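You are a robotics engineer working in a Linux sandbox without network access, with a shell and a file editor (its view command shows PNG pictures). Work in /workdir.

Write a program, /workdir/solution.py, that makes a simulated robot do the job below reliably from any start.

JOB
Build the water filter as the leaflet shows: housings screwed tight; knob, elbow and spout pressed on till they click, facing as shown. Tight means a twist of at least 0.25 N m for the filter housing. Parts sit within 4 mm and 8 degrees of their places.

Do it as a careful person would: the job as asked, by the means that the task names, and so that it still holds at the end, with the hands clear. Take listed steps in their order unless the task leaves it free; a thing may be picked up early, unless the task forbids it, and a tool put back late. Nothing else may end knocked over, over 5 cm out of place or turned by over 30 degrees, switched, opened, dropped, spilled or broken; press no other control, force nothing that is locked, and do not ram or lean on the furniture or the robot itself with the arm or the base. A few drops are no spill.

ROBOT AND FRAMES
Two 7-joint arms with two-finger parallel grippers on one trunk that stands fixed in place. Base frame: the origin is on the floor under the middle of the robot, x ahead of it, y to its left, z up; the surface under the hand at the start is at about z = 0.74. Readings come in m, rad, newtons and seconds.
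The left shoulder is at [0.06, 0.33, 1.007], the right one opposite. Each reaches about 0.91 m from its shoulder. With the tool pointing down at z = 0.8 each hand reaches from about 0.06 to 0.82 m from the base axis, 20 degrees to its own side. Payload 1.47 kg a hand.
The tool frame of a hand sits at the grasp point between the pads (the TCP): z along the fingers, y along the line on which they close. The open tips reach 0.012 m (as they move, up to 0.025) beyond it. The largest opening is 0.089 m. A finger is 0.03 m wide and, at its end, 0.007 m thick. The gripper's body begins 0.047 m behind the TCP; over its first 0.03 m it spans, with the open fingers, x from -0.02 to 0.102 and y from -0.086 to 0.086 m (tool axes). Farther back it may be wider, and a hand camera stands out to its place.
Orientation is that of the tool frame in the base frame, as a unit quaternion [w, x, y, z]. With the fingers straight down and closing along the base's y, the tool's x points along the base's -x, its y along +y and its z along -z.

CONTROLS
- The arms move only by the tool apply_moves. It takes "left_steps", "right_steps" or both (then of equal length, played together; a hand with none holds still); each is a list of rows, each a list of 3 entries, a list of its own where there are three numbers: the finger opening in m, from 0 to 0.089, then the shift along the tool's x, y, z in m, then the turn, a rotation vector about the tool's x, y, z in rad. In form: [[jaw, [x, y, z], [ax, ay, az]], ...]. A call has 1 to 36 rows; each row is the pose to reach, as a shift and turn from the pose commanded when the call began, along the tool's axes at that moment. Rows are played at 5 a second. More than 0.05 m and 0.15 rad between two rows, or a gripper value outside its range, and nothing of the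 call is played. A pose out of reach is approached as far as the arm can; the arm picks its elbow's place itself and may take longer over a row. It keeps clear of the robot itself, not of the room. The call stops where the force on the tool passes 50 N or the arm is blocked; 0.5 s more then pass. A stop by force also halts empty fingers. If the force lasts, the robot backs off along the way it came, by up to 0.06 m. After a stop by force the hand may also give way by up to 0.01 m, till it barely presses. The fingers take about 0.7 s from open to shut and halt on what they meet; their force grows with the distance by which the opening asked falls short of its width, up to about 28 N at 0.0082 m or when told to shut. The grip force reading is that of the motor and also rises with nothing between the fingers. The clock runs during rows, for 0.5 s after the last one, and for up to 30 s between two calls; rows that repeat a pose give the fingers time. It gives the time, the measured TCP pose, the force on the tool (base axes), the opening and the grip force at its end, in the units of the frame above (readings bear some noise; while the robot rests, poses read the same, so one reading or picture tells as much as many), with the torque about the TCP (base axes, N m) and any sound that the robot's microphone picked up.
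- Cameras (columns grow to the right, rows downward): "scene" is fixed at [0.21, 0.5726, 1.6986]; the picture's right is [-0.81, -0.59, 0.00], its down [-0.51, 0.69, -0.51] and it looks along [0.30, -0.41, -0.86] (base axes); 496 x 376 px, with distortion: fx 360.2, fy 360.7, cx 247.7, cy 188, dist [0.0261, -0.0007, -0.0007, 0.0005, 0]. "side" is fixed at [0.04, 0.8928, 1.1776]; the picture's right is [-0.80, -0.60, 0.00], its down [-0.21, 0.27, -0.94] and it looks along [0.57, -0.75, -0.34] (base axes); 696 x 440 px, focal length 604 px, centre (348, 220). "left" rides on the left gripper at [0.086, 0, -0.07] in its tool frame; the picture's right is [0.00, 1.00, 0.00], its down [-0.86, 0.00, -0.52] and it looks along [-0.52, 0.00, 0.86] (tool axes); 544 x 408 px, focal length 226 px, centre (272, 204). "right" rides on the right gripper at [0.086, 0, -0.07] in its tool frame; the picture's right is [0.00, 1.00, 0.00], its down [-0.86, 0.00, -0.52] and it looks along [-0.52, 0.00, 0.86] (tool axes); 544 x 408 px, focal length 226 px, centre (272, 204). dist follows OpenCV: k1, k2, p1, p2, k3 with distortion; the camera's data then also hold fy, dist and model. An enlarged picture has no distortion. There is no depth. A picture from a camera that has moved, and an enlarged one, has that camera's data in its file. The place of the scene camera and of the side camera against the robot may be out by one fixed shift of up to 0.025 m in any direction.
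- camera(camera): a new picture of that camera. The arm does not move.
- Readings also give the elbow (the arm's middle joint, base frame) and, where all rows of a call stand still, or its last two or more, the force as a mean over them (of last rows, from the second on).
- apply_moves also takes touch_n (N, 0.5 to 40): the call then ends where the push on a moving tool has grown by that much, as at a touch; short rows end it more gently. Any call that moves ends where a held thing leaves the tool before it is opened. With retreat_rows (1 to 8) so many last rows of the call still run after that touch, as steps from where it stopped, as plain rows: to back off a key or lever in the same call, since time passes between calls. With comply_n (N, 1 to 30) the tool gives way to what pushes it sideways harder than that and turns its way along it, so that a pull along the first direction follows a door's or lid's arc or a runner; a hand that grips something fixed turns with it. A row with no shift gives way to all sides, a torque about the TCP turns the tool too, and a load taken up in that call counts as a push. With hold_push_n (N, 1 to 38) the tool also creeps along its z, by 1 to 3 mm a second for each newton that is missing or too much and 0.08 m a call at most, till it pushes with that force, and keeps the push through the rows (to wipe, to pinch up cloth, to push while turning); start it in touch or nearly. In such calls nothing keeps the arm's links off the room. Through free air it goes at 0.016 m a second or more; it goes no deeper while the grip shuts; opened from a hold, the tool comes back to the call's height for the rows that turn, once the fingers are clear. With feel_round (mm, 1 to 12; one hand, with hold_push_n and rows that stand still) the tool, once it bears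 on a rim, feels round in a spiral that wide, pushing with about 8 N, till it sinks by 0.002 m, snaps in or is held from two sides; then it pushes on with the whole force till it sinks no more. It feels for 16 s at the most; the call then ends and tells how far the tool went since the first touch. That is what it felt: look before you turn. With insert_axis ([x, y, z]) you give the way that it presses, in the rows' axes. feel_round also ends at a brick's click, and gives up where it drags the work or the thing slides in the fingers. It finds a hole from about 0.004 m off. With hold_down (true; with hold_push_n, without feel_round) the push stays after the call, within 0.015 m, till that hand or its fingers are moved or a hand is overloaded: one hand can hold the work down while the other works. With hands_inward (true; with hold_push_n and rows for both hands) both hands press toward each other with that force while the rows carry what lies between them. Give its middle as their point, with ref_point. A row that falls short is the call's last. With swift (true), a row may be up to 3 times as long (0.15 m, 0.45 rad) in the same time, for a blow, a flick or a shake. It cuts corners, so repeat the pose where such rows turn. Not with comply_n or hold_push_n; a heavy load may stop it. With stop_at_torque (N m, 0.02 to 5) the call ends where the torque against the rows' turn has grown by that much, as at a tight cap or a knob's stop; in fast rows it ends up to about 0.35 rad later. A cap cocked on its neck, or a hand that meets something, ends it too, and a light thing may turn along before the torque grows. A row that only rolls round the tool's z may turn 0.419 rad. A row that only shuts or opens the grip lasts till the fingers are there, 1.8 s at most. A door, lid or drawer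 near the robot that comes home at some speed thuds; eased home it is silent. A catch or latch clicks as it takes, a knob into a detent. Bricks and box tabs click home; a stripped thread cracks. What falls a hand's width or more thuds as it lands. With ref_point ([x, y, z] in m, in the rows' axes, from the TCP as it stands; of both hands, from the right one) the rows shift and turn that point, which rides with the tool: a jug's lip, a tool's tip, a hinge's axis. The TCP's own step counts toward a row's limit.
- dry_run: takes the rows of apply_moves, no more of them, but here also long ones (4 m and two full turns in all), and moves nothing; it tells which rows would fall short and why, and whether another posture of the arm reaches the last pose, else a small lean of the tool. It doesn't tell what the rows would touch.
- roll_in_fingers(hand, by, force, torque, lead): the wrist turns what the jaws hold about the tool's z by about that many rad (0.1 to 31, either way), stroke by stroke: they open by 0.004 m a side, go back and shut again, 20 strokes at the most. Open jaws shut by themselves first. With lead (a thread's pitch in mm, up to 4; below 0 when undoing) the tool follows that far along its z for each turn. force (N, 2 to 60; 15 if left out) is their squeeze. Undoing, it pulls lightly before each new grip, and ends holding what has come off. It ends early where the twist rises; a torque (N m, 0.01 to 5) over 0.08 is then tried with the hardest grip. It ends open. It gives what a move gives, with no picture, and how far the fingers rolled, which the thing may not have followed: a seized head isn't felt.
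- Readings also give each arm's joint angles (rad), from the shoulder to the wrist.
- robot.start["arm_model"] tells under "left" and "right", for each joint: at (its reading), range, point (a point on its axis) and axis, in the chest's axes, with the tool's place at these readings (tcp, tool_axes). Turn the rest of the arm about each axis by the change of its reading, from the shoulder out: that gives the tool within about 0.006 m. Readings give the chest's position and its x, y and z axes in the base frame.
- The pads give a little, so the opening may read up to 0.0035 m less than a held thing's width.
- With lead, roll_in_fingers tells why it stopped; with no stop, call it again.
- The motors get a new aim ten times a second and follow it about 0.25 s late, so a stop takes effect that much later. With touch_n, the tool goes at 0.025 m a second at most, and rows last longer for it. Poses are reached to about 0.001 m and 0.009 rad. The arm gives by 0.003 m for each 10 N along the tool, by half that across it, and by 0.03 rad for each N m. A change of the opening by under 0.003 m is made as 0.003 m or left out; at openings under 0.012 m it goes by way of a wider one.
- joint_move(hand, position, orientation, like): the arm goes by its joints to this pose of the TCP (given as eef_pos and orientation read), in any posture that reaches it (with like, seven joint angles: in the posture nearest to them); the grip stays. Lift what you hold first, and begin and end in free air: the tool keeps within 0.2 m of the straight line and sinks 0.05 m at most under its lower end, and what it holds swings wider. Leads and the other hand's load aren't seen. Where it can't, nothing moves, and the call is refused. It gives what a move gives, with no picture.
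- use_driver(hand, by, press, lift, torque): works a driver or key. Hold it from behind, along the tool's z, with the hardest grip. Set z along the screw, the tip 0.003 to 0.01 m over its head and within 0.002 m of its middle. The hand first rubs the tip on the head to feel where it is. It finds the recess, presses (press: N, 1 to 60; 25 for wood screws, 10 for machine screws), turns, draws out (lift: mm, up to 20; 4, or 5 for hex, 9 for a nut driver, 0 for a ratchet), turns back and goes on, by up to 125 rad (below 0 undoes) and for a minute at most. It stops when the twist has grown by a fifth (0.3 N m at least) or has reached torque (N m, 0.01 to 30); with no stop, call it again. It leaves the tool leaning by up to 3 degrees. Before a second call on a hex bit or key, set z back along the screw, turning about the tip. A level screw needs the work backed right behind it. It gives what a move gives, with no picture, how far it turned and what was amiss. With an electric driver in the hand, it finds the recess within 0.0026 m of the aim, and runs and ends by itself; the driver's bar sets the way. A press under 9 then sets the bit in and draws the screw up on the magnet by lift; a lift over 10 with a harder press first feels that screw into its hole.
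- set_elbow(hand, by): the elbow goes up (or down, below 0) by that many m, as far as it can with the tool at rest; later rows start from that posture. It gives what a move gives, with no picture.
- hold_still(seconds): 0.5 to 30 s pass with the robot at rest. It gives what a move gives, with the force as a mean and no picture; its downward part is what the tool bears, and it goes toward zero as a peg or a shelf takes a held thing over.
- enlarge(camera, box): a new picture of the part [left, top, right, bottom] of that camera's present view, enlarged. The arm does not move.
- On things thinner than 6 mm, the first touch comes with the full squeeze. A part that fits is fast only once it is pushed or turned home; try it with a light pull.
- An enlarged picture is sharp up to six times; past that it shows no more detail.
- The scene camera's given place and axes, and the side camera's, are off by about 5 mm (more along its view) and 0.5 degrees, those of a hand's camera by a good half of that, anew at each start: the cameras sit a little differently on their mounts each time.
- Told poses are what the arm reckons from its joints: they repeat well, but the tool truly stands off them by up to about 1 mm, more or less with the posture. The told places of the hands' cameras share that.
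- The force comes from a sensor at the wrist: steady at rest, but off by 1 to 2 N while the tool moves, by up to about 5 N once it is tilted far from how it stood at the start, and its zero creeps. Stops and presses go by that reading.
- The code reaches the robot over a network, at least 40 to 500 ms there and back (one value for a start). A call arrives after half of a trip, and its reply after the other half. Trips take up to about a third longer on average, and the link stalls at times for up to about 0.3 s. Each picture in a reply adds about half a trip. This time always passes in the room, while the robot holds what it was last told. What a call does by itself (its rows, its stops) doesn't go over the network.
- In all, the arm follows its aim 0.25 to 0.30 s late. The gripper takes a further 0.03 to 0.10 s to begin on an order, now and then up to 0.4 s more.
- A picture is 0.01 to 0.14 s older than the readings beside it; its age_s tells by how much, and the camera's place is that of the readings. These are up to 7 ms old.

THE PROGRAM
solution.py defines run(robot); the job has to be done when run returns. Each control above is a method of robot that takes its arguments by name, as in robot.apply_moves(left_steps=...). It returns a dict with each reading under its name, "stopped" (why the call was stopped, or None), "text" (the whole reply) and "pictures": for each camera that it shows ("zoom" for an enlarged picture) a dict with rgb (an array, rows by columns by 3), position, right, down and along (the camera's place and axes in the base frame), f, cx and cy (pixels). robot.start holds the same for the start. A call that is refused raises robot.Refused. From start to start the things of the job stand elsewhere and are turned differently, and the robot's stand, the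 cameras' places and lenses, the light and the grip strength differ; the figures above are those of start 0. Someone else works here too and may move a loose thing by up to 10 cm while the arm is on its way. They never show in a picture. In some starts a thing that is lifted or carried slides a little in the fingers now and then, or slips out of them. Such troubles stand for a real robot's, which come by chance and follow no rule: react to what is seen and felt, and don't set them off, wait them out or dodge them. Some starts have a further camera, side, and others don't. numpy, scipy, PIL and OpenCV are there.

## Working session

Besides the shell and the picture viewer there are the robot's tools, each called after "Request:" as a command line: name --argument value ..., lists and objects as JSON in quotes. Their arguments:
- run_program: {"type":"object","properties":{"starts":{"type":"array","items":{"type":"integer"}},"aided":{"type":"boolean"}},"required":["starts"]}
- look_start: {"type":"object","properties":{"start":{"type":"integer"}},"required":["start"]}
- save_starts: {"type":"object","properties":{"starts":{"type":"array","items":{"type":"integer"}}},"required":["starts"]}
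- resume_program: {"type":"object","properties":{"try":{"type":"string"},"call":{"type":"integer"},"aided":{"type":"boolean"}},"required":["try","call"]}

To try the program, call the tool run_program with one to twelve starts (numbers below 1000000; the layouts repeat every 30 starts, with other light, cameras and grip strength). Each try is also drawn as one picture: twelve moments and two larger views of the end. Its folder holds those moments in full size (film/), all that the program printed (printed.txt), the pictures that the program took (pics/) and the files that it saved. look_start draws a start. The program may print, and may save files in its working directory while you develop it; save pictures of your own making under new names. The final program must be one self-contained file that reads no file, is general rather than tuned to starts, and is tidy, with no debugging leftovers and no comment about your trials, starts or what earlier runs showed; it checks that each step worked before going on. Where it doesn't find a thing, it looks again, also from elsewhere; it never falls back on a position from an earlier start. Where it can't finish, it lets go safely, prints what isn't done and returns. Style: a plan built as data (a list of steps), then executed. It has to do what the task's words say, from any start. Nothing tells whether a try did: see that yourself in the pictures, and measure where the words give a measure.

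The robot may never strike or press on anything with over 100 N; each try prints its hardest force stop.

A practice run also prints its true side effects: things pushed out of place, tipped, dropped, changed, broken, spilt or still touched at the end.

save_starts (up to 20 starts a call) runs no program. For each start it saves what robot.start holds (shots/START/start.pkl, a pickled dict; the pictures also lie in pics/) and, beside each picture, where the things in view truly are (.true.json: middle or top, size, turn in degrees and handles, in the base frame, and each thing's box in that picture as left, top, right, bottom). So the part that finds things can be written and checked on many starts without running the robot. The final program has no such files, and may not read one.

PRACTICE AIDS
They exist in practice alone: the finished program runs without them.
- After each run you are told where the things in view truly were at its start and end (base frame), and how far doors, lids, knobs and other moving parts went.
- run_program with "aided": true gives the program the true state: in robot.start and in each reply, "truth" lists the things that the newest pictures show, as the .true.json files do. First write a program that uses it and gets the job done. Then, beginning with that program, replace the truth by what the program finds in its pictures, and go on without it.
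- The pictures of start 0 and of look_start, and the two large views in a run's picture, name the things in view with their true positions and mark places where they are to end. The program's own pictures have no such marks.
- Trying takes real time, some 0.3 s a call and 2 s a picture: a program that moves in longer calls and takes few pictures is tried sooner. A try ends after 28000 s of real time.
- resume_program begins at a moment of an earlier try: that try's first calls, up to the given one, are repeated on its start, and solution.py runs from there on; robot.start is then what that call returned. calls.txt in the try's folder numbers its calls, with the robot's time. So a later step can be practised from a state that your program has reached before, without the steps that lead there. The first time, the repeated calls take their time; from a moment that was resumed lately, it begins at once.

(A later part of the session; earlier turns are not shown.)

```bash
cd /workdir; cat src/80_steps* src/30_parts* src/00_head* src/20_hand*
```

```text
# ---------------------------------------------------------------- making the parts fast

PRESS_LIMIT = 32
TIGHT, THREAD_LEAD = 0.35, 4


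def lay_in(worker, hand, seat):
    worker.let_go(hand, seat)


def best_ring_pose(views, screens, seat):
    """Fit a ring that lies at the foot of its neck, or has caught on the rim with one side up."""
    def tried(T, spread):
        T, support = fit(RING, T, views, spread, (3, 2, 1.2, 0.7), screens)
        return T, support * np.sqrt(colour_fit(RING, T, views, screens))

    caught = [seat @ turn(Z, yaw) @ shift(aside * MM, 0, height * MM) @ turn(Y, tilt * DEG) @ pose(-RING.centre)
              for yaw in EVERY_YAW for tilt, aside, height in ((14, 0, 10), (22, 2, 12.5))]
    return max([tried(seat, (1.5, 1.5, 0, 0, 0, 0))] + [tried(T, (1.5, 1.5, 1, 5, 5, 0)) for T in caught],
               key=lambda one: one[1])


def ring_on_neck(worker, hand, ring, seat):
    """See how a ring lies on its neck; unless it is plainly down, it is also looked at from the side."""
    views, screens = [hand.view_of(carry(seat, RING.cloud), 0.015)], worker.scene.screens([ring])
    ring.pose, score = best_ring_pose(views, screens, seat)
    if score < 0.7 or not ring.sits_at(seat):
        views.append(worker.look_down_on(hand, Thing(RING, seat), 0.1 * hand.sign * Y - 0.05 * X))
        ring.pose, score = best_ring_pose(views, screens, seat)
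    if score < 0.55:
        worker.miss(ring, "is not on its neck")


def stroke_down(worker, ring, seat, clear):
    """Stroke a caught ring's high side outward and down, with the fingertips clear (m) of the neck's axis."""
    outward, room = unit(-ring.pose[:3, 2] * (1, 1, 0)), Room(worker.scene, [ring])

    def tips_at(quarter, radius, height):
        place = seat[:3, 3] + (radius + (PAD_HALF, 7 * MM)[quarter % 2]) * outward + (height + tip_reach(0)) * Z
        return tool_pose(place, heading(outward) + quarter * np.pi / 2)

    hand, quarter = min(product(worker.hands, range(4)),
                        key=lambda way: way[0].strain(tips_at(way[1], clear, 0.02)) + 0.5 * (way[1] % 2)
                        + room.crowding(tips_at(way[1], clear, 0.02), 0) + 2 * distance(way[0].pose, seat))
    hand.set_jaw(0)
    worker.travel(hand, tips_at(quarter, 0.012, 0.045))
    hand.go_exactly(tips_at(quarter, 0.012, 0.028))
    hand.go(tips_at(quarter, clear, 0.016), 0.002, touch_n=5)
    hand.go(tips_at(quarter, clear, hand.aim[2, 3] - tip_reach(0) - seat[2, 3]), 0.0015, rest=2)
    hand.go(tips_at(quarter, clear, 0.005), 0.002, touch_n=8)
    hand.go(tips_at(quarter, clear, 0.07), 0.015)
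    return hand


def settle_ring(worker, hand, ring, seat):
    for clear in (24.5, 25.5, 24, 26):
        ring_on_neck(worker, hand, ring, seat)
        if ring.sits_at(seat):
            return
        hand = stroke_down(worker, ring, seat, clear * MM)
    raise Trouble("the sealing ring stays caught on the rim")


def press(hand, give):
    """Push straight down, harder and harder, till it clicks or the tool has sunk by give (m).

    The tool yields to sideways forces, which would cock the part.
    """
    top = hand.pose[2, 3]
    while not hand.clicked and hand.push()[2] < PRESS_LIMIT and top - hand.pose[2, 3] < give:
        if top - hand.aim[2, 3] > give + 0.015 or hand.give_way(1.2 * MM):
            break
    hand.go(hand.pose, 0.005)
    return hand.clicked


def press_with_fingertips(worker, thing):
    """Press on a part's top; gives whether it clicked."""
    top = carry(thing.pose, (0, 0, thing.kind.height + tip_reach(0)))
    room = Room(worker.scene)
    hand, T = min(product(worker.hands, (tool_pose(top, yaw * DEG) for yaw in YAWS)),
                  key=lambda way: way[0].strain(way[1]) + room.crowding(raised(way[1], 0.004), 0))
    hand.set_jaw(0)
    worker.travel(hand, raised(T, HOVER))
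    hand.go_exactly(raised(T, 0.008))
    hand.clicked, hand.free_force = False, hand.force
    hand.go(raised(T, -0.006), 0.0015, touch_n=3)
    press(hand, 0.005)
    worker.withdraw(hand, thing)
    return hand.clicked


def click_in(worker, hand, seat):
    """Press a part home in the grip; one that slides in the fingers first is pressed on its top.

    The spout, which has no such top, stays in the fingers unless it clicks.
    """
    thing = hand.held
    if not press(hand, 0.008 if thing.kind is SPOUT else 0.006) and thing.kind is SPOUT:
        raise Trouble("the spout did not click")
    worker.let_go(hand, seat)
    if not hand.clicked:
        check_seat(worker, thing, seat)
        if thing.kind is SPOUT or not press_with_fingertips(worker, thing):
            worker.miss(thing, "did not click")
    thing.fast = True


def screw_on(worker, hand, seat):
    """Turn a housing down its thread till it is tight; one that binds early is turned back."""
    thing, hand.held = hand.held, None
    hand.set_jaw(hand.grip.loose)
    hand.go_exactly(frame((*thing.pose[:2, 3], hand.pose[2, 3]), -Z, hand.pose[:3, 0]))
    rolled, tight = 0.0, False
    for _ in range(5):
        if not tight:
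            more, tight = hand.roll(11, TIGHT, THREAD_LEAD)
            rolled += more
    if tight and rolled > 10:
        thing.pose = seat
    elif tight:
        hand.roll(-rolled - 1, 2 * TIGHT, -THREAD_LEAD)
    hand.set_jaw(hand.grip.loose)
    worker.withdraw(hand, thing)
    if thing.pose is not seat:
        worker.miss(thing, "did not take its thread")
    for inside in worker.scene.things:
        inside.fast |= distance(inside.pose, raised(seat, 0.03)) < 0.04 and inside.built_in or inside is thing


# ---------------------------------------------------------------- the plan

Step = namedtuple("Step", "words kind mate seat short depth fix")


def on_deck(at, height=0.0):
    return shift(at[0] * MM, at[1] * MM, (DECK + height) * MM)


STAGES = list(zip(("left", "middle", "right"), NECKS, CARTRIDGES.values()))

# seat: where the part ends, on its mate. short: how far above the seat (mm) it first comes
# to rest in the fingers. depth: how far (mm) it has gone into or over its mate by then.
PLAN = [
    *(Step(f"ring round the {side} neck", RING, BASE, on_deck(at), 18.5, 0, lay_in)
      for side, at, _ in STAGES),
    *(Step(f"{cartridge.name} into the {side} neck", cartridge, BASE, on_deck(at), 0, 17, lay_in)
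      for side, at, cartridge in STAGES),
    *(Step(f"plug into the {cartridge.name}", PLUG, cartridge, shift(z=66 * MM), 0, 8, lay_in)
      for _, _, cartridge in STAGES),
    *(Step(f"housing screwed onto the {side} neck", HOUSING, BASE, on_deck(at, 4), 11, 69, screw_on)
      for side, at, _ in STAGES),
    Step("knob pressed onto the valve", KNOB, BASE, on_deck(VALVE, 4.5), 1.3, 11, click_in),
    Step("elbow pressed into the inlet", ELBOW, BASE, on_deck(INLET, 2), 1.3, 16, click_in),
    Step("cup into its seat", CUP, BASE, on_deck(CUP_SEAT), 0, 5, lay_in),
    Step("grate onto the cup", GRATE, CUP, shift(z=15 * MM), 0, 5, lay_in),
    Step("spout pressed into the outlet", SPOUT, BASE, on_deck(OUTLET, 17), 1.3, 16, click_in),
]
TRIES, PLANS = 7, 8


def fetch(worker, step, loose, target):
    """Bring one of the loose parts to the target; gives the last move, with the part still held."""
    for plans_left in reversed(range(PLANS)):
        route = min((find_route(worker.hands, thing, target, worker.scene) for thing in loose), key=route_cost)
        for move in route:
            if plans_left and not worker.rehearse(move):
                break
            worker.take(move)
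            worker.put(move.hand, move.target)
            if move is route[-1]:
                return move
            worker.let_go(move.hand, move.target.pose)
        if not route:
            break
    raise Trouble(f"no hand can take the {step.kind.name} there")


def check_seat(worker, thing, seat):
    """A click or a tight thread shows that a round part is home; the others are looked at."""
    hand = worker.hand_at(thing)
    if thing.kind is RING:
        settle_ring(worker, hand, thing, seat)
    elif not (thing.fast and thing.kind.round):
        views = [hand.view_of(thing.cloud, 0.02)] + ([worker.look_down_on(hand, thing)] if thing.kind is SPOUT else [])
        if worker.sight(thing, views, 5) < SEEN or not thing.sits_at(seat):
            worker.miss(thing, "does not sit in its place")


def build_in(worker, step):
    """Fetch a part, fit it and check that it sits in its place; gives the part."""
    worker.recover()
    if step.mate is BASE:
        worker.sight_base()
    scene = worker.scene
    mate = scene.every(step.mate)[0]
    seat = mate.pose @ step.seat
    if all(thing.built_in for thing in scene.every(step.kind)):
        worker.review(seat[:3, 3], [Thing(step.kind, seat)])
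    loose = [thing for thing in scene.every(step.kind) if not thing.built_in]
    thing = min(loose, key=lambda thing: distance(thing.pose, seat))
    on_neck = step.kind is RING and np.linalg.norm(thing.middle - seat[:3, 3] - 0.008 * Z) < 0.009
    if on_neck or (thing.sits_at(seat) and (thing.fast or step.fix is lay_in)):
        worker.look_down_on(worker.hand_at(thing), thing)
    else:
        move = fetch(worker, step, loose, Target(raised(seat, step.short * MM), step.kind.round, mate,
                                                 step.short * MM, step.depth * MM, step.fix is screw_on))
        thing, seat = move.thing, raised(move.target.pose, -step.short * MM)
        step.fix(worker, move.hand, seat)
    check_seat(worker, thing, seat)
    thing.built_in = True
    return thing


def attempt(words, action, *arguments):
    """Do something that may fail; gives its result, or says why it failed and gives None."""
    try:
        return action(*arguments) or True
    except Exception as trouble:
        print(f"{words}: {trouble}")
        return None


def run(robot):
    worker, parts = Worker(robot), {}
    tries = dict.fromkeys((step.words for step in PLAN), TRIES)

    def undone():
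        return [step for step in PLAN if not (parts.get(step.words) and parts[step.words].built_in)]

    if any(attempt("survey", worker.survey) for _ in range(3)):
        while undone() and tries[undone()[0].words]:
            step = undone()[0]
            tries[step.words] -= 1
            parts[step.words] = attempt(step.words, build_in, worker, step)
            if not undone():
                attempt("last look", worker.review, parts[step.words].middle)
    attempt("letting go", worker.free_hands)
    for hand in worker.hands:
        attempt("hands clear", worker.park, hand)
    print(f"Not done from this step on: {undone()[0].words}." if undone() else "The water filter is built.")
# ---------------------------------------------------------------- the parts

class Kind:
    """The shape of a part, upright as it is built in, and the ways it can lie on a top.

    Hints are shapes that only tell which colour is to be seen there.
    """

    def __init__(self, name, solids, rests=(), round_=True, hints=(), sure=True):
        self.name, self.solids, self.round, self.sure = name, solids, round_, sure
        self.cloud = np.vstack([carry(s.pose, s.surface(7 * MM)) for s in solids])
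        self.centre = (self.cloud.min(0) + self.cloud.max(0)) / 2
        self.reach = np.linalg.norm(self.cloud - self.centre, axis=1).max()
        self.height = self.cloud[:, 2].max()
        self.rests = [self.resting(R) for R in rests]
        tinted = [s for s in (*solids, *hints) if s.colour]
        self.colours = [(colour, np.vstack([carry(s.pose, s.filling()) for s in tinted if s.colour == colour]))
                        for colour in sorted({s.colour for s in tinted})]

    def resting(self, R):
        """The pose, turned by R, that has its middle over the origin and rests on z = 0."""
        middle = carry(R, self.centre)
        lowest = min(carry(R @ s.pose, s.surface(1.5 * MM))[:, 2].min() for s in self.solids)
        return shift(-middle[0], -middle[1], -lowest) @ R


class Thing:
    """A part on the table.

    haunts are the poses that it was lately taken from or brought to, and mirages
    the places where a closer look did not find it.
    """

    def __init__(self, kind, T):
        self.kind, self.pose, self.haunts, self.mirages = kind, T, [], []
        self.built_in = self.fast = False

    @property
    def middle(self):
        return carry(self.pose, self.kind.centre)

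    @property
    def cloud(self):
        return carry(self.pose, self.kind.cloud)

    def sits_at(self, seat):
        askew = (angle_between(self.pose[:3, 2], seat[:3, 2]) if self.kind.round
                 else np.linalg.norm(rotation_vector(self.pose, seat)))
        return distance(self.pose, seat) < 4 * MM and askew < 7 * DEG

    def placed_solids(self):
        return [(self.pose, solid) for solid in self.kind.solids]


def spout_solids():
    bend = np.linspace(0, np.pi, 11)
    course = [(0, 0, 30)] + [(35.5 * np.cos(a) - 35.5, 0, 103 + 35.5 * np.sin(a)) for a in bend]
    course = np.array(course + [(-71, 0, 89)], float)
    pipe = [Tube(4.6, 0, np.linalg.norm(b - a), at=a, axis=b - a, edges="sides", colour="busy")
            for a, b in zip(course, course[1:])]
    return [Tube(5.5, -16, 0, bevel=0.6, edges="foot sides"), Tube(8.8, 0, 30)] + pipe


UPRIGHT, ON_SIDE, UPSIDE_DOWN = np.eye(4), turn(Y, 90 * DEG), turn(Y, 180 * DEG)
DECK = 32
NECKS = [(0, 85), (0, 0), (0, -85)]
INLET, OUTLET, VALVE, CUP_SEAT = (-71, 100), (10, -165), (-71.3, -85), (-61.2, -165)

BASE = Kind("base", [Block((-98, 46), (-196, 126), (0, DECK), colour="white")]
            + [Tube(22, 0, 14.5, 19.8, at=(*at, DECK), colour="dark") for at in NECKS]
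            + [Tube(7, 0, 17, at=(*at, DECK), edges="") for at in NECKS]
            + [Tube(12, 0, 17, 5.8, at=(*at, DECK), colour="dark") for at in (INLET, OUTLET)]
            + [Tube(9.8, 0, 2, at=(*VALVE, DECK)), Tube(3.5, 2, 16, at=(*VALVE, DECK), edges=""),
               Tube(31.5, 0, 5.5, 28.7, at=(*CUP_SEAT, DECK), edges="")], [UPRIGHT], round_=False)
RING = Kind("sealing ring", [Hoop(28, 0, 4, 22.5, colour="red")], [UPRIGHT])
CARTRIDGES = {name: Kind(name + " cartridge", [Tube(17.5, 0, 74, 7.7, colour=side)], [UPRIGHT, ON_SIDE],
                         hints=[Tube(17.5, 72, 74, 7.7, colour=top)])
              for name, side, top in (("white", "pale", "white"), ("black", "dark", "grey"), ("blue", "blue", "blue"))}
PLUG = Kind("end plug", [Tube(7, 0, 8), Tube(15, 8, 18, colour="green", bevel=0.5)],
            [UPRIGHT, UPSIDE_DOWN, ON_SIDE, turn(Y, 45 * DEG)])
HOUSING = Kind("filter housing", [Tube(28.5, 0, 13, 24, colour="dark"),
                                  Tube(26, 13, 98, colour="glass", bevel=0.6)],
               [UPRIGHT, turn(Y, 91.7 * DEG), UPSIDE_DOWN])
KNOB = Kind("tap knob", [Tube(14, 0, 19, colour="dark", bevel=0.6)], [UPRIGHT, ON_SIDE])
ELBOW = Kind("inlet elbow", [Tube(5.5, 0, 16, colour="blue", bevel=0.6),
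                             Tube(9.5, 16, 39.5, colour="blue", bevel=0.1),
                             Tube(7.3, 39.5, 42, edges="top"),
                             Tube(6.5, 8, 17, at=(0, 0, 32), axis=Y, colour="blue", bevel=0.1),
                             Tube(4.5, 17, 30, at=(0, 0, 32), axis=Y, colour="blue", bevel=0.6)],
             [turn(Y, side * 90 * DEG) @ turn(Z, -side * 9.6 * DEG) for side in (1, -1)], round_=False)
CUP = Kind("drip cup", [Tube(28, 0, 20, 25.3, colour="dark"), Tube(25.3, 0, 2, colour="dark", edges="")], [UPRIGHT])
GRATE = Kind("drip grate", [Tube(24.8, 0, 5, edges=""), Tube(28, 5, 13, edges=""),
                            Tube(27.2, 13, 15, colour="grey", edges="top")], [UPRIGHT])
SPOUT = Kind("spout", spout_solids(), [turn(X, 90 * DEG), turn(X, -90 * DEG)], round_=False)

BOARD = 11.7
RACK = Kind("ring rack", [Block((-34, 34), (-126, 126), (0, BOARD), edges="top")]
            + [Block((side * 13, side * 35), (y - 3, y + 3), (BOARD, 20))
               for side in (-1, 1) for y in (-85, 0, 85)], round_=False)
STAND = Kind("spout stand", [Block((-45, 45), (-35, 125), (0, BOARD), edges="top"),
                             Tube(10, BOARD, 28), Tube(10, BOARD, 28, 5.8, at=(0, 90, 0))], round_=False)
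IN_STAND = shift(z=28 * MM)
SLOPE = turn(Y, -55 * DEG)
LEAFLET = Kind("leaflet", [Block((0, 320), (-210, 210), (-3, 0), SLOPE, edges="top"),
                           Block((0, 180), (-210, 210), (0, 3))], round_=False,
               hints=[Block((5, 90), (-230, 230), (-1, 0), SLOPE, "grey"),
                      Block((-16, -6), (-210, 210), (0, 1), colour="wood")]
               + [Block((0, 90), (side * 218, side * 230), (-1, 0), SLOPE, "wood") for side in (-1, 1)])
"""Build the water filter as its leaflet shows.

Every part has a simple solid model. The hand cameras find the parts by colour and
fit the models to the edges in the pictures; grips and paths are chosen against the
same models. PLAN, at the end, lists the steps; each is checked before the next.
"""
import re
from collections import namedtuple
from functools import lru_cache
from itertools import product

import cv2
import numpy as np
from scipy.ndimage import maximum_filter
from scipy.optimize import least_squares
from scipy.spatial import KDTree
from scipy.spatial.transform import Rotation

MM = 0.001
DEG = np.pi / 180
X, Y, Z = np.eye(3)
TABLE = 0.74


class Trouble(Exception):
    """A step did not go as planned; it may be tried again."""


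# ---------------------------------------------------------------- the hand's own shape

WIDEST = 0.089
PAD_HALF = 0.015
CAMERA_MOUNT = pose((0.086, 0, -0.07), np.array([[0, -0.8551, -0.5185], [1, 0, 0], [0, -0.5185, 0.8551]]))
WRIST_BACK, WRIST_ASIDE, UPPER_ARM, FOREARM = 0.247, 0.076, 0.2976, 0.351


def tip_reach(opening):
    """How far the fingertips stand beyond the TCP; they swing on links of 55 mm."""
    return np.sqrt(0.055 ** 2 - (opening / 2 - 0.009) ** 2) - 0.0305


def finger_solids(opening):
    half, tip = opening / 2 / MM, tip_reach(opening) / MM
    return [block for side in (-1, 1) for block in (
        Block((-15, 15), (side * half, side * (half + 7)), (tip - 38, tip)),
        Block((-12, 12), (side * half, side * (half + 18)), (tip - 40, tip - 7)),
        Block((-17, 17), (side * max(half - 12, 0), side * (half + 20)), (-50, tip - 37)),
        Block((-9, 9), (side * half, side * (half + 43)), (-85, tip - 52)))]


HAND_BODY = [Block((-22, 22), (-51, 51), (-80, -47)),
             Block((-36, 36), (-52, 52), (-170, -80)),
             Block((-52, -25), (-18, 18), (-120, -76)),
             Block((70, 108), (-20, 20), (-92, -54)),
             Block((30, 90), (-8, 8), (-130, -80)),
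             Tube(48, -300, -150)]
```

```bash
cd /workdir; cat src/47_scene* src/45_finding*; cat exp/dbg.py
```

```text
# ---------------------------------------------------------------- what is where

EVERY_YAW = np.arange(0, 360, 15) * DEG
FACING = np.arange(-30, 31, 5) * DEG
PLAIN, SURE, CLEAR, SEEN = 0.6, 0.4, 0.4, 0.3
LOOSE_KINDS = [*CARTRIDGES.values(), *[PLUG] * 3, *[HOUSING] * 3, KNOB, ELBOW, CUP, GRATE]
HOLDERS = {RING: 20 * MM, SPOUT: IN_STAND[2, 3]}


def overlap(a, b):
    """How deep the surface of one thing lies inside the other."""
    if np.linalg.norm(a.middle - b.middle) > a.kind.reach + b.kind.reach:
        return 0.0
    points = carry(a.pose, np.vstack([a.kind.cloud, a.kind.centre]))
    return -min(s.depth(carry(inverse(b.pose @ s.pose), points)).min() for s in b.kind.solids)


class Scene:
    """The things on the table, as last seen."""

    def __init__(self):
        self.things = []

    def every(self, *kinds):
        return [thing for thing in self.things if thing.kind in kinds]

    def screens(self, but=()):
        """The solids that can hide things; the clear housings do not count."""
        return [pair for thing in self.things if thing not in but for pair in thing.placed_solids()
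                if pair[1].colour != "glass"]

    def floor(self, point):
        """The height of the top on which a thing would rest at this point."""
        for thing in self.every(BASE, RACK, STAND):
            plate = thing.kind.solids[0]
            if (np.abs(carry(inverse(thing.pose @ plate.pose), point)[:2]) < plate.half[:2]).all():
                return thing.pose[2, 3] + 2 * plate.half[2]
        return TABLE

    def colours_in(self, views):
        return ColourMap(views, [pair for thing in self.every(LEAFLET) for pair in thing.placed_solids()])

    def candidates(self, kind, colours, views, count, but=(), rests=None, yaws=EVERY_YAW):
        """Examined poses for a kind, at the places that its colours suggest."""
        finds, others = [], [thing for thing in self.things if thing not in but]
        left = {False: count, True: 3}
        for poses in colours.places(kind, rests or [shift(z=TABLE) @ T for T in kind.rests], yaws):
            rise = 0 if rests or not poses else self.floor(carry(poses[0], kind.centre)) - TABLE
            poses = [shift(z=rise) @ T for T in poses if left[rise > 0]]
            poses = [T for T in poses if all(overlap(Thing(kind, T), other) < 8 * MM for other in others)]
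            if poses:
                finds.append(examine(kind, poses, views, self.screens(but)))
                left[rise > 0] -= 1
            if not left[False]:
                break
        return finds

    def claim(self, wanted, finds):
        """Give the best finds that do not overlap to the things wanted; gives those left without.

        The grate comes last, as its plain outline fits the cup too.
        """
        wanted, taken = list(wanted), []
        for find in sorted(finds, key=lambda find: (find.kind is GRATE, -find.score)):
            here = Thing(find.kind, find.pose)
            suitors = [thing for thing in wanted if thing.kind is find.kind]
            apart = all(max(overlap(here, t), overlap(t, here)) < 4 * MM and distance(t.pose, here.pose) > 0.012
                        for t in taken)
            if find.score > (SEEN if find.kind is BASE else SURE) and suitors and apart:
                thing = min(suitors, key=lambda thing: np.linalg.norm(thing.middle - here.middle))
                thing.built_in &= here.sits_at(thing.pose)
                thing.pose = find.pose
                wanted.remove(thing)
                taken.append(thing)
        self.things += [thing for thing in taken if thing not in self.things]
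        return wanted

    def search(self, wanted, views, **how):
        """Look for the things in the pictures; gives those that were not found."""
        if not wanted:
            return []
        colours = self.colours_in(views)
        kinds = [thing.kind for thing in wanted]
        finds = [find for kind in dict.fromkeys(kinds)
                 for find in self.candidates(kind, colours, views, kinds.count(kind) + 4, wanted, **how)]
        return self.claim(wanted, finds)

    def search_closely(self, wanted, views):
        """Look for things that went astray: also on the deck, at their haunts, and leaning on others."""
        colours = self.colours_in(views)
        screens, finds = self.screens(wanted), []
        others = [thing for thing in self.things if thing not in wanted]
        for kind in dict.fromkeys(thing.kind for thing in wanted):
            some = self.candidates(kind, colours, views, 5, wanted)
            lifted = self.candidates(kind, colours, views, 5, wanted, [raised(T, TABLE + DECK * MM) for T in kind.rests])
            some += [find for find in lifted if self.floor(carry(find.pose, kind.centre)) > TABLE + 2 * BOARD * MM]
            if kind in HOLDERS:
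                some += self.candidates(kind, colours, views, 3, wanted, [shift(z=TABLE + HOLDERS[kind])])
            some += [examine(kind, [T], views, screens) for thing in wanted if thing.kind is kind
                     for T in (thing.pose, *thing.haunts)]
            some += [examine_leaning(kind, find.pose, views, screens)
                     for find in sorted(some, key=lambda find: -find.score)[:4]]
            mirages = [point for thing in wanted if thing.kind is kind for point in thing.mirages]
            for find in some:
                here = Thing(kind, find.pose)
                if all(overlap(here, other) < 5 * MM for other in others):
                    doubts = sum(np.linalg.norm(point - here.middle) < 0.01 for point in mirages)
                    finds.append(find._replace(score=find.score * 0.85 ** doubts))
        return self.claim(wanted, finds)

    def reconsider(self, thing, views, score):
        """Try every way that a thing could lie in its place; gives whether one beats the score clearly."""
        place = shift(*thing.middle[:2], self.floor(thing.middle))
        poses = [place @ T for group in resting_poses(thing.kind, thing.kind.rests, EVERY_YAW) for T in group]
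        find = examine(thing.kind, poses, views, self.screens([thing]))
        better = find.score > max(score + 0.15, SURE)
        if better:
            thing.pose = find.pose
        return better

    def move_base(self, T):
        """Note that the base stands at T, with all that is built in."""
        base = self.every(BASE)[0]
        push = T @ inverse(base.pose)
        for thing in self.things:
            if thing is base or thing.built_in:
                thing.pose = push @ thing.pose

    def doubtful(self, views):
        """The loose things that the pictures should show in their places, and do not."""
        result = []
        for thing in self.every(RING, SPOUT, *LOOSE_KINDS):
            screens = self.screens([thing])
            shown = [v for v in views if v.shows(thing.cloud, screens).mean() > 0.6]
            if shown and not thing.fast:
                T, support = fit(thing.kind, thing.pose, shown, (2, 2, 0, 0, 0, 3), screens=screens)
                if support * np.sqrt(colour_fit(thing.kind, T, shown, screens)) < SEEN / (1 + thing.built_in):
                    result.append(thing)
        return result

    def take_stock(self, views):
        """Find whatever is still missing, the large things first; gives the names of those not found."""
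        def lacking(kinds):
            return [Thing(kind, np.eye(4)) for kind in dict.fromkeys(kinds)
                    for _ in range(kinds.count(kind) - len(self.every(kind)))]

        missing = []
        for kinds, height in (([RING] * 3, HOLDERS[RING]), ([LEAFLET], 0), ([SPOUT], HOLDERS[SPOUT])):
            missing += self.search(lacking(kinds), views, rests=[shift(z=TABLE + height)], yaws=FACING)
        rings, spouts = sorted(self.every(RING), key=lambda ring: ring.middle[1]), self.every(SPOUT)
        if len(rings) == 3 and not self.every(RACK):
            across = np.cross(rings[2].middle - rings[0].middle, Z)
            self.things.append(Thing(RACK, frame((*rings[1].middle[:2], TABLE), Z, across)))
            for ring in rings:
                ring.pose = frame(ring.pose[:3, 3], Z, across)
        if spouts and not self.every(STAND):
            self.things.append(Thing(STAND, locate(STAND, spouts[0].pose @ inverse(IN_STAND), views,
                                                   (2, 2, 0, 0, 0, 6))[0]))
        missing += self.search(lacking(LOOSE_KINDS), views)
        return [thing.kind.name for thing in missing]

    def note_clutter(self, views):
        """Box in whatever else stands on the table: places that no picture shows as wood or as a known thing."""
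        colours = ColourMap(views, [pair for thing in self.things for pair in thing.placed_solids()])
        heights = np.zeros(colours.shape)
        for z in np.arange(0.006, 0.25, 0.012):
            solid = (colours.level("other", TABLE + z) > 0.8) & (heights > z - 0.02)
            heights[solid] = z + 0.006
        tall = cv2.morphologyEx((heights > 0.03).astype(np.uint8), cv2.MORPH_OPEN, np.ones((5, 5), np.uint8))
        count, labels = cv2.connectedComponents(tall)
        for label in range(1, count):
            cells = np.argwhere(labels == label)
            centre, size, angle = cv2.minAreaRect((colours.corner + CELL * cells).astype(np.float32) / MM)
            box = Block((-size[0] / 2, size[0] / 2), (-size[1] / 2, size[1] / 2), (0, heights[labels == label].max() / MM))
            self.things.append(Thing(Kind("other thing", [box], sure=False), shift(*np.array(centre) * MM, TABLE) @ turn(Z, angle * DEG)))


# ---------------------------------------------------------------- finding

CELL = 0.004
WORK_AREA = ((0.2, -0.72), (1.0, 0.72))
Find = namedtuple("Find", "score kind pose")


def wood_tone(views):
    samples = np.vstack([tones(v.rgb)[v.open_sight()][::17] for v in views])
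    return np.median(samples[samples[:, 0] - samples[:, 1] > 0.25], axis=0)


def halo(kind, T):
    """Points round a part, on the top that it rests on."""
    foot = (*carry(T, kind.centre)[:2], carry(T, kind.cloud)[:, 2].min() + MM)
    return around(np.arange(12) * np.pi / 6) * (kind.reach + 0.012) + foot


def resting_poses(kind, rests, yaws):
    """For each way of resting, the poses at the yaws that look different."""
    return [[turn(Z, yaw) @ rest for yaw in ([0] if kind.round and abs(rest[2, 2]) > 0.99 else yaws)] for rest in rests]


class ColourMap:
    """The colours that a set of views shows on level grids over the table."""

    def __init__(self, views, screens):
        self.sights = [(v, (v.open_sight() & v.past(screens, 2)).astype(np.float32)) for v in views]
        self.corner = np.array(WORK_AREA[0])
        self.shape = tuple(np.ceil((WORK_AREA[1] - self.corner) / CELL).astype(int))
        self.levels = {}

    def warp(self, view, layer, z):
        grid = np.array([[0, CELL, self.corner[0]], [CELL, 0, self.corner[1]], [0, 0, z], [0, 0, 1]])
        lens = np.array([[view.focal, 0, view.principal[0]], [0, view.focal, view.principal[1]], [0, 0, 1]])
        return cv2.warpPerspective(layer, lens @ (inverse(view.camera) @ grid)[:3], self.shape[::-1],
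                                   flags=cv2.INTER_LINEAR | cv2.WARP_INVERSE_MAP).astype(np.float32)

    def level(self, colour, z):
        """The mean fit to a colour at a height, over the views that show the place."""
        key = colour, round(z / 0.006)
        if key not in self.levels:
            total, weight = 0.0, 0.3
            for view, sight in self.sights:
                seen = self.warp(view, sight, key[1] * 0.006)
                total = total + seen * self.warp(view, view.colour(colour), key[1] * 0.006) / 255
                weight = weight + seen
            self.levels[key] = total / weight
        return self.levels[key]

    def share(self, colour, points):
        """For each cell, how well the points fit a colour if their origin is moved there."""
        total = np.zeros(self.shape, np.float32)
        for x, y, z in points:
            move = np.array([[1, 0, -round(y / CELL)], [0, 1, -round(x / CELL)]], np.float32)
            total += cv2.warpAffine(self.level(colour, z), move, self.shape[::-1], flags=cv2.INTER_NEAREST)
        return total / len(points)

    def match(self, kind, T):
        shares = [self.share(colour, carry(T, points)) for colour, points in kind.colours]
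        if kind.reach < 0.1:
            ground = self.share("ground", halo(kind, T))
            return (np.mean(shares, axis=0) + np.min(shares, axis=0)) / 2 * np.sqrt(ground)
        return np.mean(shares, axis=0)

    def places(self, kind, rests, yaws):
        """The likeliest places by colour alone, best first, each with the poses worth trying there."""
        groups = resting_poses(kind, rests, yaws)
        matches = [np.stack([self.match(kind, T) for T in group]) for group in groups]
        best = cv2.GaussianBlur(np.concatenate(matches).max(0), (0, 0), 0.8)
        cells = np.argwhere((best == maximum_filter(best, 5)) & (best > 0.2))
        for i, j in sorted(cells, key=lambda cell: -best[cell[0], cell[1]]):
            poses = []
            for group, match in zip(groups, matches):
                near = match[:, max(i - 2, 0):i + 3, max(j - 2, 0):j + 3]
                by_yaw = near.max((1, 2))
                peaks = np.flatnonzero(by_yaw >= maximum_filter(by_yaw, 3, mode="wrap"))
                for k in sorted(peaks, key=lambda k: -by_yaw[k])[:3]:
                    cell = np.array(np.unravel_index(near[k].argmax(), near[k].shape)) + np.maximum((i - 2, j - 2), 0)
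                    if by_yaw[k] > 0.75 * best[i, j]:
                        poses.append(shift(*(self.corner + CELL * cell)) @ group[k])
            yield poses


def colour_share(colour, points, views, screens):
    values = np.concatenate([v.lookup(v.colour(colour), v.project(points)[v.shows(points, screens)])
                             for v in views] + [[]])
    return values.sum() / 255 / (len(values) + 0.2 * len(points))


def colour_fit(kind, T, views, screens=()):
    """How well the pictures show the part's colours where T puts it."""
    return float(np.mean([colour_share(colour, carry(T, points), views, screens) for colour, points in kind.colours]))


def examine(kind, poses, views, screens=()):
    """Fit the best of some rough poses to the pictures, and score it by edges and colour."""
    views = [v for v in views if v.may_show(kind, poses[0])]
    tries = []
    for T in poses:
        spans = (8, 8, 0, 0, 0, 0 if kind.round and abs(T[2, 2]) > 0.99 else 10)
        begin, edges = sweep(kind, T, views, spans, screens)
        colour = colour_fit(kind, moved(T, kind, begin), views, screens)
        tries.append((edges * np.sqrt(colour) * (1.1 if T[2, 2] > 0.99 else 1), T, spans, begin))
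    _, T, spans, begin = max(tries, key=lambda one: one[0])
    return judged(kind, *fit(kind, T, views, spans, screens=screens, begin=begin), views, screens)


def examine_leaning(kind, T, views, screens=()):
    """Fit a part near a rough pose, where it may lean on something."""
    views, pivot = [v for v in views if v.may_show(kind, T)], raised(T @ pose(kind.centre), 0.005)
    spans = (8, 8, 8, 20, 20, 0 if kind.round else 20)
    begin = sweep(kind, raised(T, 0.005), views, spans, screens, pivot)[0]
    T, support = fit(kind, raised(T, 0.005), views, spans, (4, 3, 2, 1.2, 0.7), screens, pivot, begin)
    return judged(kind, T, 0.85 * support, views, screens)


def judged(kind, T, support, views, screens):
    """Score a fitted pose by its edges, its colours and the bare ground round it."""
    alone = 1.0
    if kind.reach < 0.1:
        ground = colour_share("ground", halo(kind, T), views, [*screens, *Thing(kind, T).placed_solids()])
        alone = ramp(ground, -0.3, 0.5)
    return Find(support * np.sqrt(colour_fit(kind, T, views, screens)) * alone, kind, T)


def pad_outline(opening):
    """Points and tangents along the edges of the two pads, in the tool's frame."""
    tip, points, tangents = tip_reach(opening) - 0.8 * MM, [], []
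    for y in (-opening / 2, opening / 2):
        for start, way, length in (((-14.7 * MM, y, tip - 3 * MM), -Z, 20),
                                   ((-12 * MM, y, tip), X, 24),
                                   ((14.7 * MM, y + np.sign(y) * 1.5 * MM, tip), np.sign(y) * Y, 4)):
            points.append(np.array(start) + np.arange(length)[:, None] * MM * way)
            tangents.append(np.tile(way, (length, 1)))
    return np.vstack(points), np.vstack(tangents)


def calibrate(hand, base, base_views, pad_view):
    """Find how the camera truly sits on the hand, from pictures of the base and of the pads.

    The unknowns are the camera's offset (6), the base's offset (6) and the pads' gap (1).
    """
    spread = np.array([3, 3, 6, 0, 0, 0, 5, 5, 1, 0, 0, 0, 0.01]) * MM
    spread[[3, 4, 5, 9, 10, 11, 12]] = 0.5 * DEG, 0.5 * DEG, 0.5 * DEG, 0.1 * DEG, 0.1 * DEG, 2 * DEG, 0.01
    hand.lens_error = np.eye(4)
    corners = np.array([(*at, DECK + 8) for at in NECKS + [INLET, OUTLET]]) * MM
    sighted = [v.project(carry(locate(BASE, base, [v], (12, 12, 6, 0, 0, 1.5))[0], corners)) for v in base_views]

    def placed(x, i):
        if i < len(base_views):
            return moved(base, BASE, x[6:12])
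        return pad_view.tool @ np.diag([1, 1 + x[12], 1, 1])

    def pixels(x, i, view, points):
        return view.project(carry(placed(x, i), points), view.told @ nudge(x[:6]))

    def gather(x):
        hand.lens_error = nudge(x[:6])
        marks = [v.visible_edges(placed(x, 0), BASE) for v in base_views]
        return marks + [pad_view.marks(placed(x, len(marks)), *pad_outline(pad_view.opening))]

    def misfit(x):
        return np.concatenate([(pixels(x, i, v, corners) - sighted[i]).ravel()
                               for i, v in enumerate(base_views)] + [x / spread])

    rough = least_squares(misfit, np.zeros(13), x_scale=spread, loss="soft_l1").x
    x, support = settle(rough, spread, (2, 1.5, 1, 0.7, 0.6), gather, lambda x, i, m: pixels(x, i, m.view, m.points))
    hand.lens_error = nudge(x[:6])
    return placed(x, 0), support


# ---- development hooks
import pickle, time, glob, os, traceback
np.set_printoptions(precision=4, suppress=True, linewidth=250)
_views = []; _log = open('log.txt', 'w'); _state = dict(calls=0, t=0, truth=None, known={})
def log(*a): print('[%d %.0fs]' % (_state['calls'], _state['t']), *a, file=_log, flush=True)
_print = print
def print(*a, **k):
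    if 'file' not in k: log('PRINT', *a)
    _print(*a, **k)
def mm(v): return (np.asarray(v)*1000).round(1)
_oldpic = Hand.picture
def _pic(self, box):
    v = _oldpic(self, box)
    _views.append(None); v.number = len(_views)
    w = _state.get('worker')
    pickle.dump(dict(side=self.side, opening=v.opening, lens=self.lens_error, offset=self.offset, wood=self.wood, truth=_state['truth'], call=_state['calls'],
        held=self.held and self.held.kind.name, hold=self.hold, things=w and [(t.kind.name, t.pose, t.built_in) for t in w.scene.things],
        pic=dict(rgb=(v.rgb*255).round().astype('u1'), position=v.told[:3,3], right=v.told[:3,0], down=v.told[:3,1], along=v.told[:3,2], f=v.focal, cx=v.principal[0]+.5, cy=v.principal[1]+.5)), open('v%03d.pkl' % v.number, 'wb'))
    return v
Hand.picture = _pic
_oldread = Hand.read
def _read(self, reply):
    r = _oldread(self, reply)
    if reply is not self.robot.start:
        _state['calls'] += 1; _state['text'] = reply['text']
        _state['t'] = reply.get('time', _state['t'])
        if reply.get('truth'): _state['truth'] = reply['truth']
        if self.side + '_eef_pos' in reply:
            extra = [l for l in reply['text'].split('\n')[1:] if any(k in l for k in ('reach', 'sound', 'heard', 'click', 'felt', 'feel', 'rolled', 'thud', 'since'))]
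            st = str(reply['stopped'] or '').replace('the force on the tool changed by as much as was asked', 'TOUCH')[:90]
            log('  .', self.side[0], self.pose[:3,3], 'w%.1f' % (self.opening*1000), 'F', self.force.round(1), 'J3 %.1f J7 %.1f' % (self.joints[2], self.joints[6]), st, *[e[:170] for e in extra])
    return r
Hand.read = _read
def _wrap(cls, name, show):
    old = getattr(cls, name)
    def new(self, *a, **k):
        return show(old, self, *a, **k)
    setattr(cls, name, new)
_oldlocate = locate
def locate(kind, T, views, spans, screens=(), pivot=None):
    R, s = _oldlocate(kind, T, views, spans, screens, pivot)
    if len(views) <= 2 and _state.get('surveyed'):
        log('locate v%d' % views[0].number, kind.name, 'HELD' if pivot is not None else '', 'sup %.2f col %.2f' % (s, colour_fit(kind, R, views, screens)), 'moved', mm(carry(R, kind.centre)-carry(T, kind.centre)), (T[:3,:3]@rotation_vector(T, R)/DEG).round(1), _truth(kind, R))
    return R, s
def _truth(kind, T):
    c = carry(T, kind.centre); ts = [t for t in _state['truth'] or [] if t['name'] == kind.name]
    if not ts: return ''
    t = min(ts, key=lambda t: np.linalg.norm(t['centre']-c)); return 'TRUTH-est %s tilt %s yaw %s' % (mm(t['centre']-c), t['tilt'], t['yaw'])
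def _held(old, self, hand, view):
    b = hand.hold; s = old(self, hand, view); c = hand.held.kind.centre
    log('held v%d' % view.number, hand.held.kind.name, s, 'moved', mm(carry(hand.hold, c)-carry(b, c)), (b[:3,:3]@rotation_vector(b, hand.hold)/DEG).round(1), _truth(hand.held.kind, hand.held.pose)); return s
_wrap(Worker, 'sight_held', _held)
def _cal(old, self, hand, base):
    s = old(self, hand, base); L = hand.lens_error
    log('calibrated', hand.side, s[:3,3], mm(L[:3,3]), mm(rotation_vector(np.eye(4), L))); return s
_wrap(Worker, 'calibrate', _cal)
def _survey(old, self):
    r = old(self); _state['surveyed'] = True; log('SCENE', [(t.kind.name[:8], t.middle.round(3).tolist()) for t in self.scene.things]); return r
_wrap(Worker, 'survey', _survey)
def _lower(old, self, hand, T, depth):
    r = old(self, hand, T, depth); log('LOWERED', hand.held.kind.name, bool(r), mm(hand.pose[:3,3]-T[:3,3])); return r
_wrap(Worker, 'lower', _lower)
def describe(m):
    if not m: return 'none'
    h=m.hold; P=m.thing.pose@h; G=m.target.pose@h
    f=lambda T:'yaw%d lean%d'%(heading(-T[:3,0])/DEG,angle_between(T[:3,2],-Z)/DEG)
    return '%s %s c%.1f g%.1f w%.0f p%d [%s>%s] to %s'%(m.thing.kind.name,m.hand.side[0],m.cost,m.grip.cost,m.grip.width*1000,m.grip.pitch,f(P),f(G),m.target.pose[:3,3].round(3))
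def _take(old, self, move):
    log('TAKE', move.thing.middle.round(3), describe(move)); return old(self, move)
_wrap(Worker, 'take', _take)
def _init(old, self, robot):
    _state['worker'] = self; _print(os.getcwd()); old(self, robot)
_wrap(Worker, '__init__', _init)
def _claim(old, self, wanted, finds):
    r = old(self, wanted, finds)
    log('claim', ' | '.join('%s %.2f %s z%.1f' % (f.kind.name[:9], f.score, carry(f.pose, f.kind.centre).round(3), f.pose[2,2]) for f in sorted(finds, key=lambda f: -f.score) if f.score > 0.25), 'LEFT', [t.kind.name for t in r]); return r
_wrap(Scene, 'claim', _claim)

def _play(old, self, poses, **k):
    r = old(self, poses, **k)
    if poses and not r and 'hold_push_n' not in k and distance(self.pose, poses[-1]) > 0.004 and np.linalg.norm(self.force) < 6: log('SHORT', mm(poses[-1][:3,3]-self.pose[:3,3]), np.round(self.joints,2))
    return r
_wrap(Hand, 'play', _play)

def attempt(words, action, *arguments):
    try:
        r = action(*arguments) or True
        log('DONE', words); return r
    except Exception as trouble:
        if not isinstance(trouble, Trouble): log('EXC', traceback.format_exc()[-900:])
        print(f"{words[:24]}: {str(trouble)[:70]}")
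_oldring = ring_on_neck
def ring_on_neck(worker, hand, ring, seat):
    _oldring(worker, hand, ring, seat); log('RING v%d' % len(_views), 'tilt %.0f' % (angle_between(ring.pose[:3,2], Z)/DEG), mm(ring.middle-seat[:3,3]), _truth(RING, ring.pose))
def _sight(old, self, thing, views, span):
    r = old(self, thing, views, span)
    if not thing.kind.round: log('SIGHT', thing.kind.name, r, thing.pose[:3,3], 'yaw %.1f' % (heading(thing.pose[:3,0])/DEG))
    return r
_wrap(Worker, 'sight', _sight)
def _doubt(old, self, views):
    r = old(self, views); log('doubtful v%d' % views[-1].number, [(t.kind.name, t.middle.round(3).tolist()) for t in r]); return r
_wrap(Scene, 'doubtful', _doubt)
def _miss(old, self, stops):
    r = old(self, stops)
    if r is not None: log('DRYMISS', self.side, r, stops[r][:3,3], stops[r][:3,2])
    return r
_wrap(Hand, 'first_miss', _miss)
```

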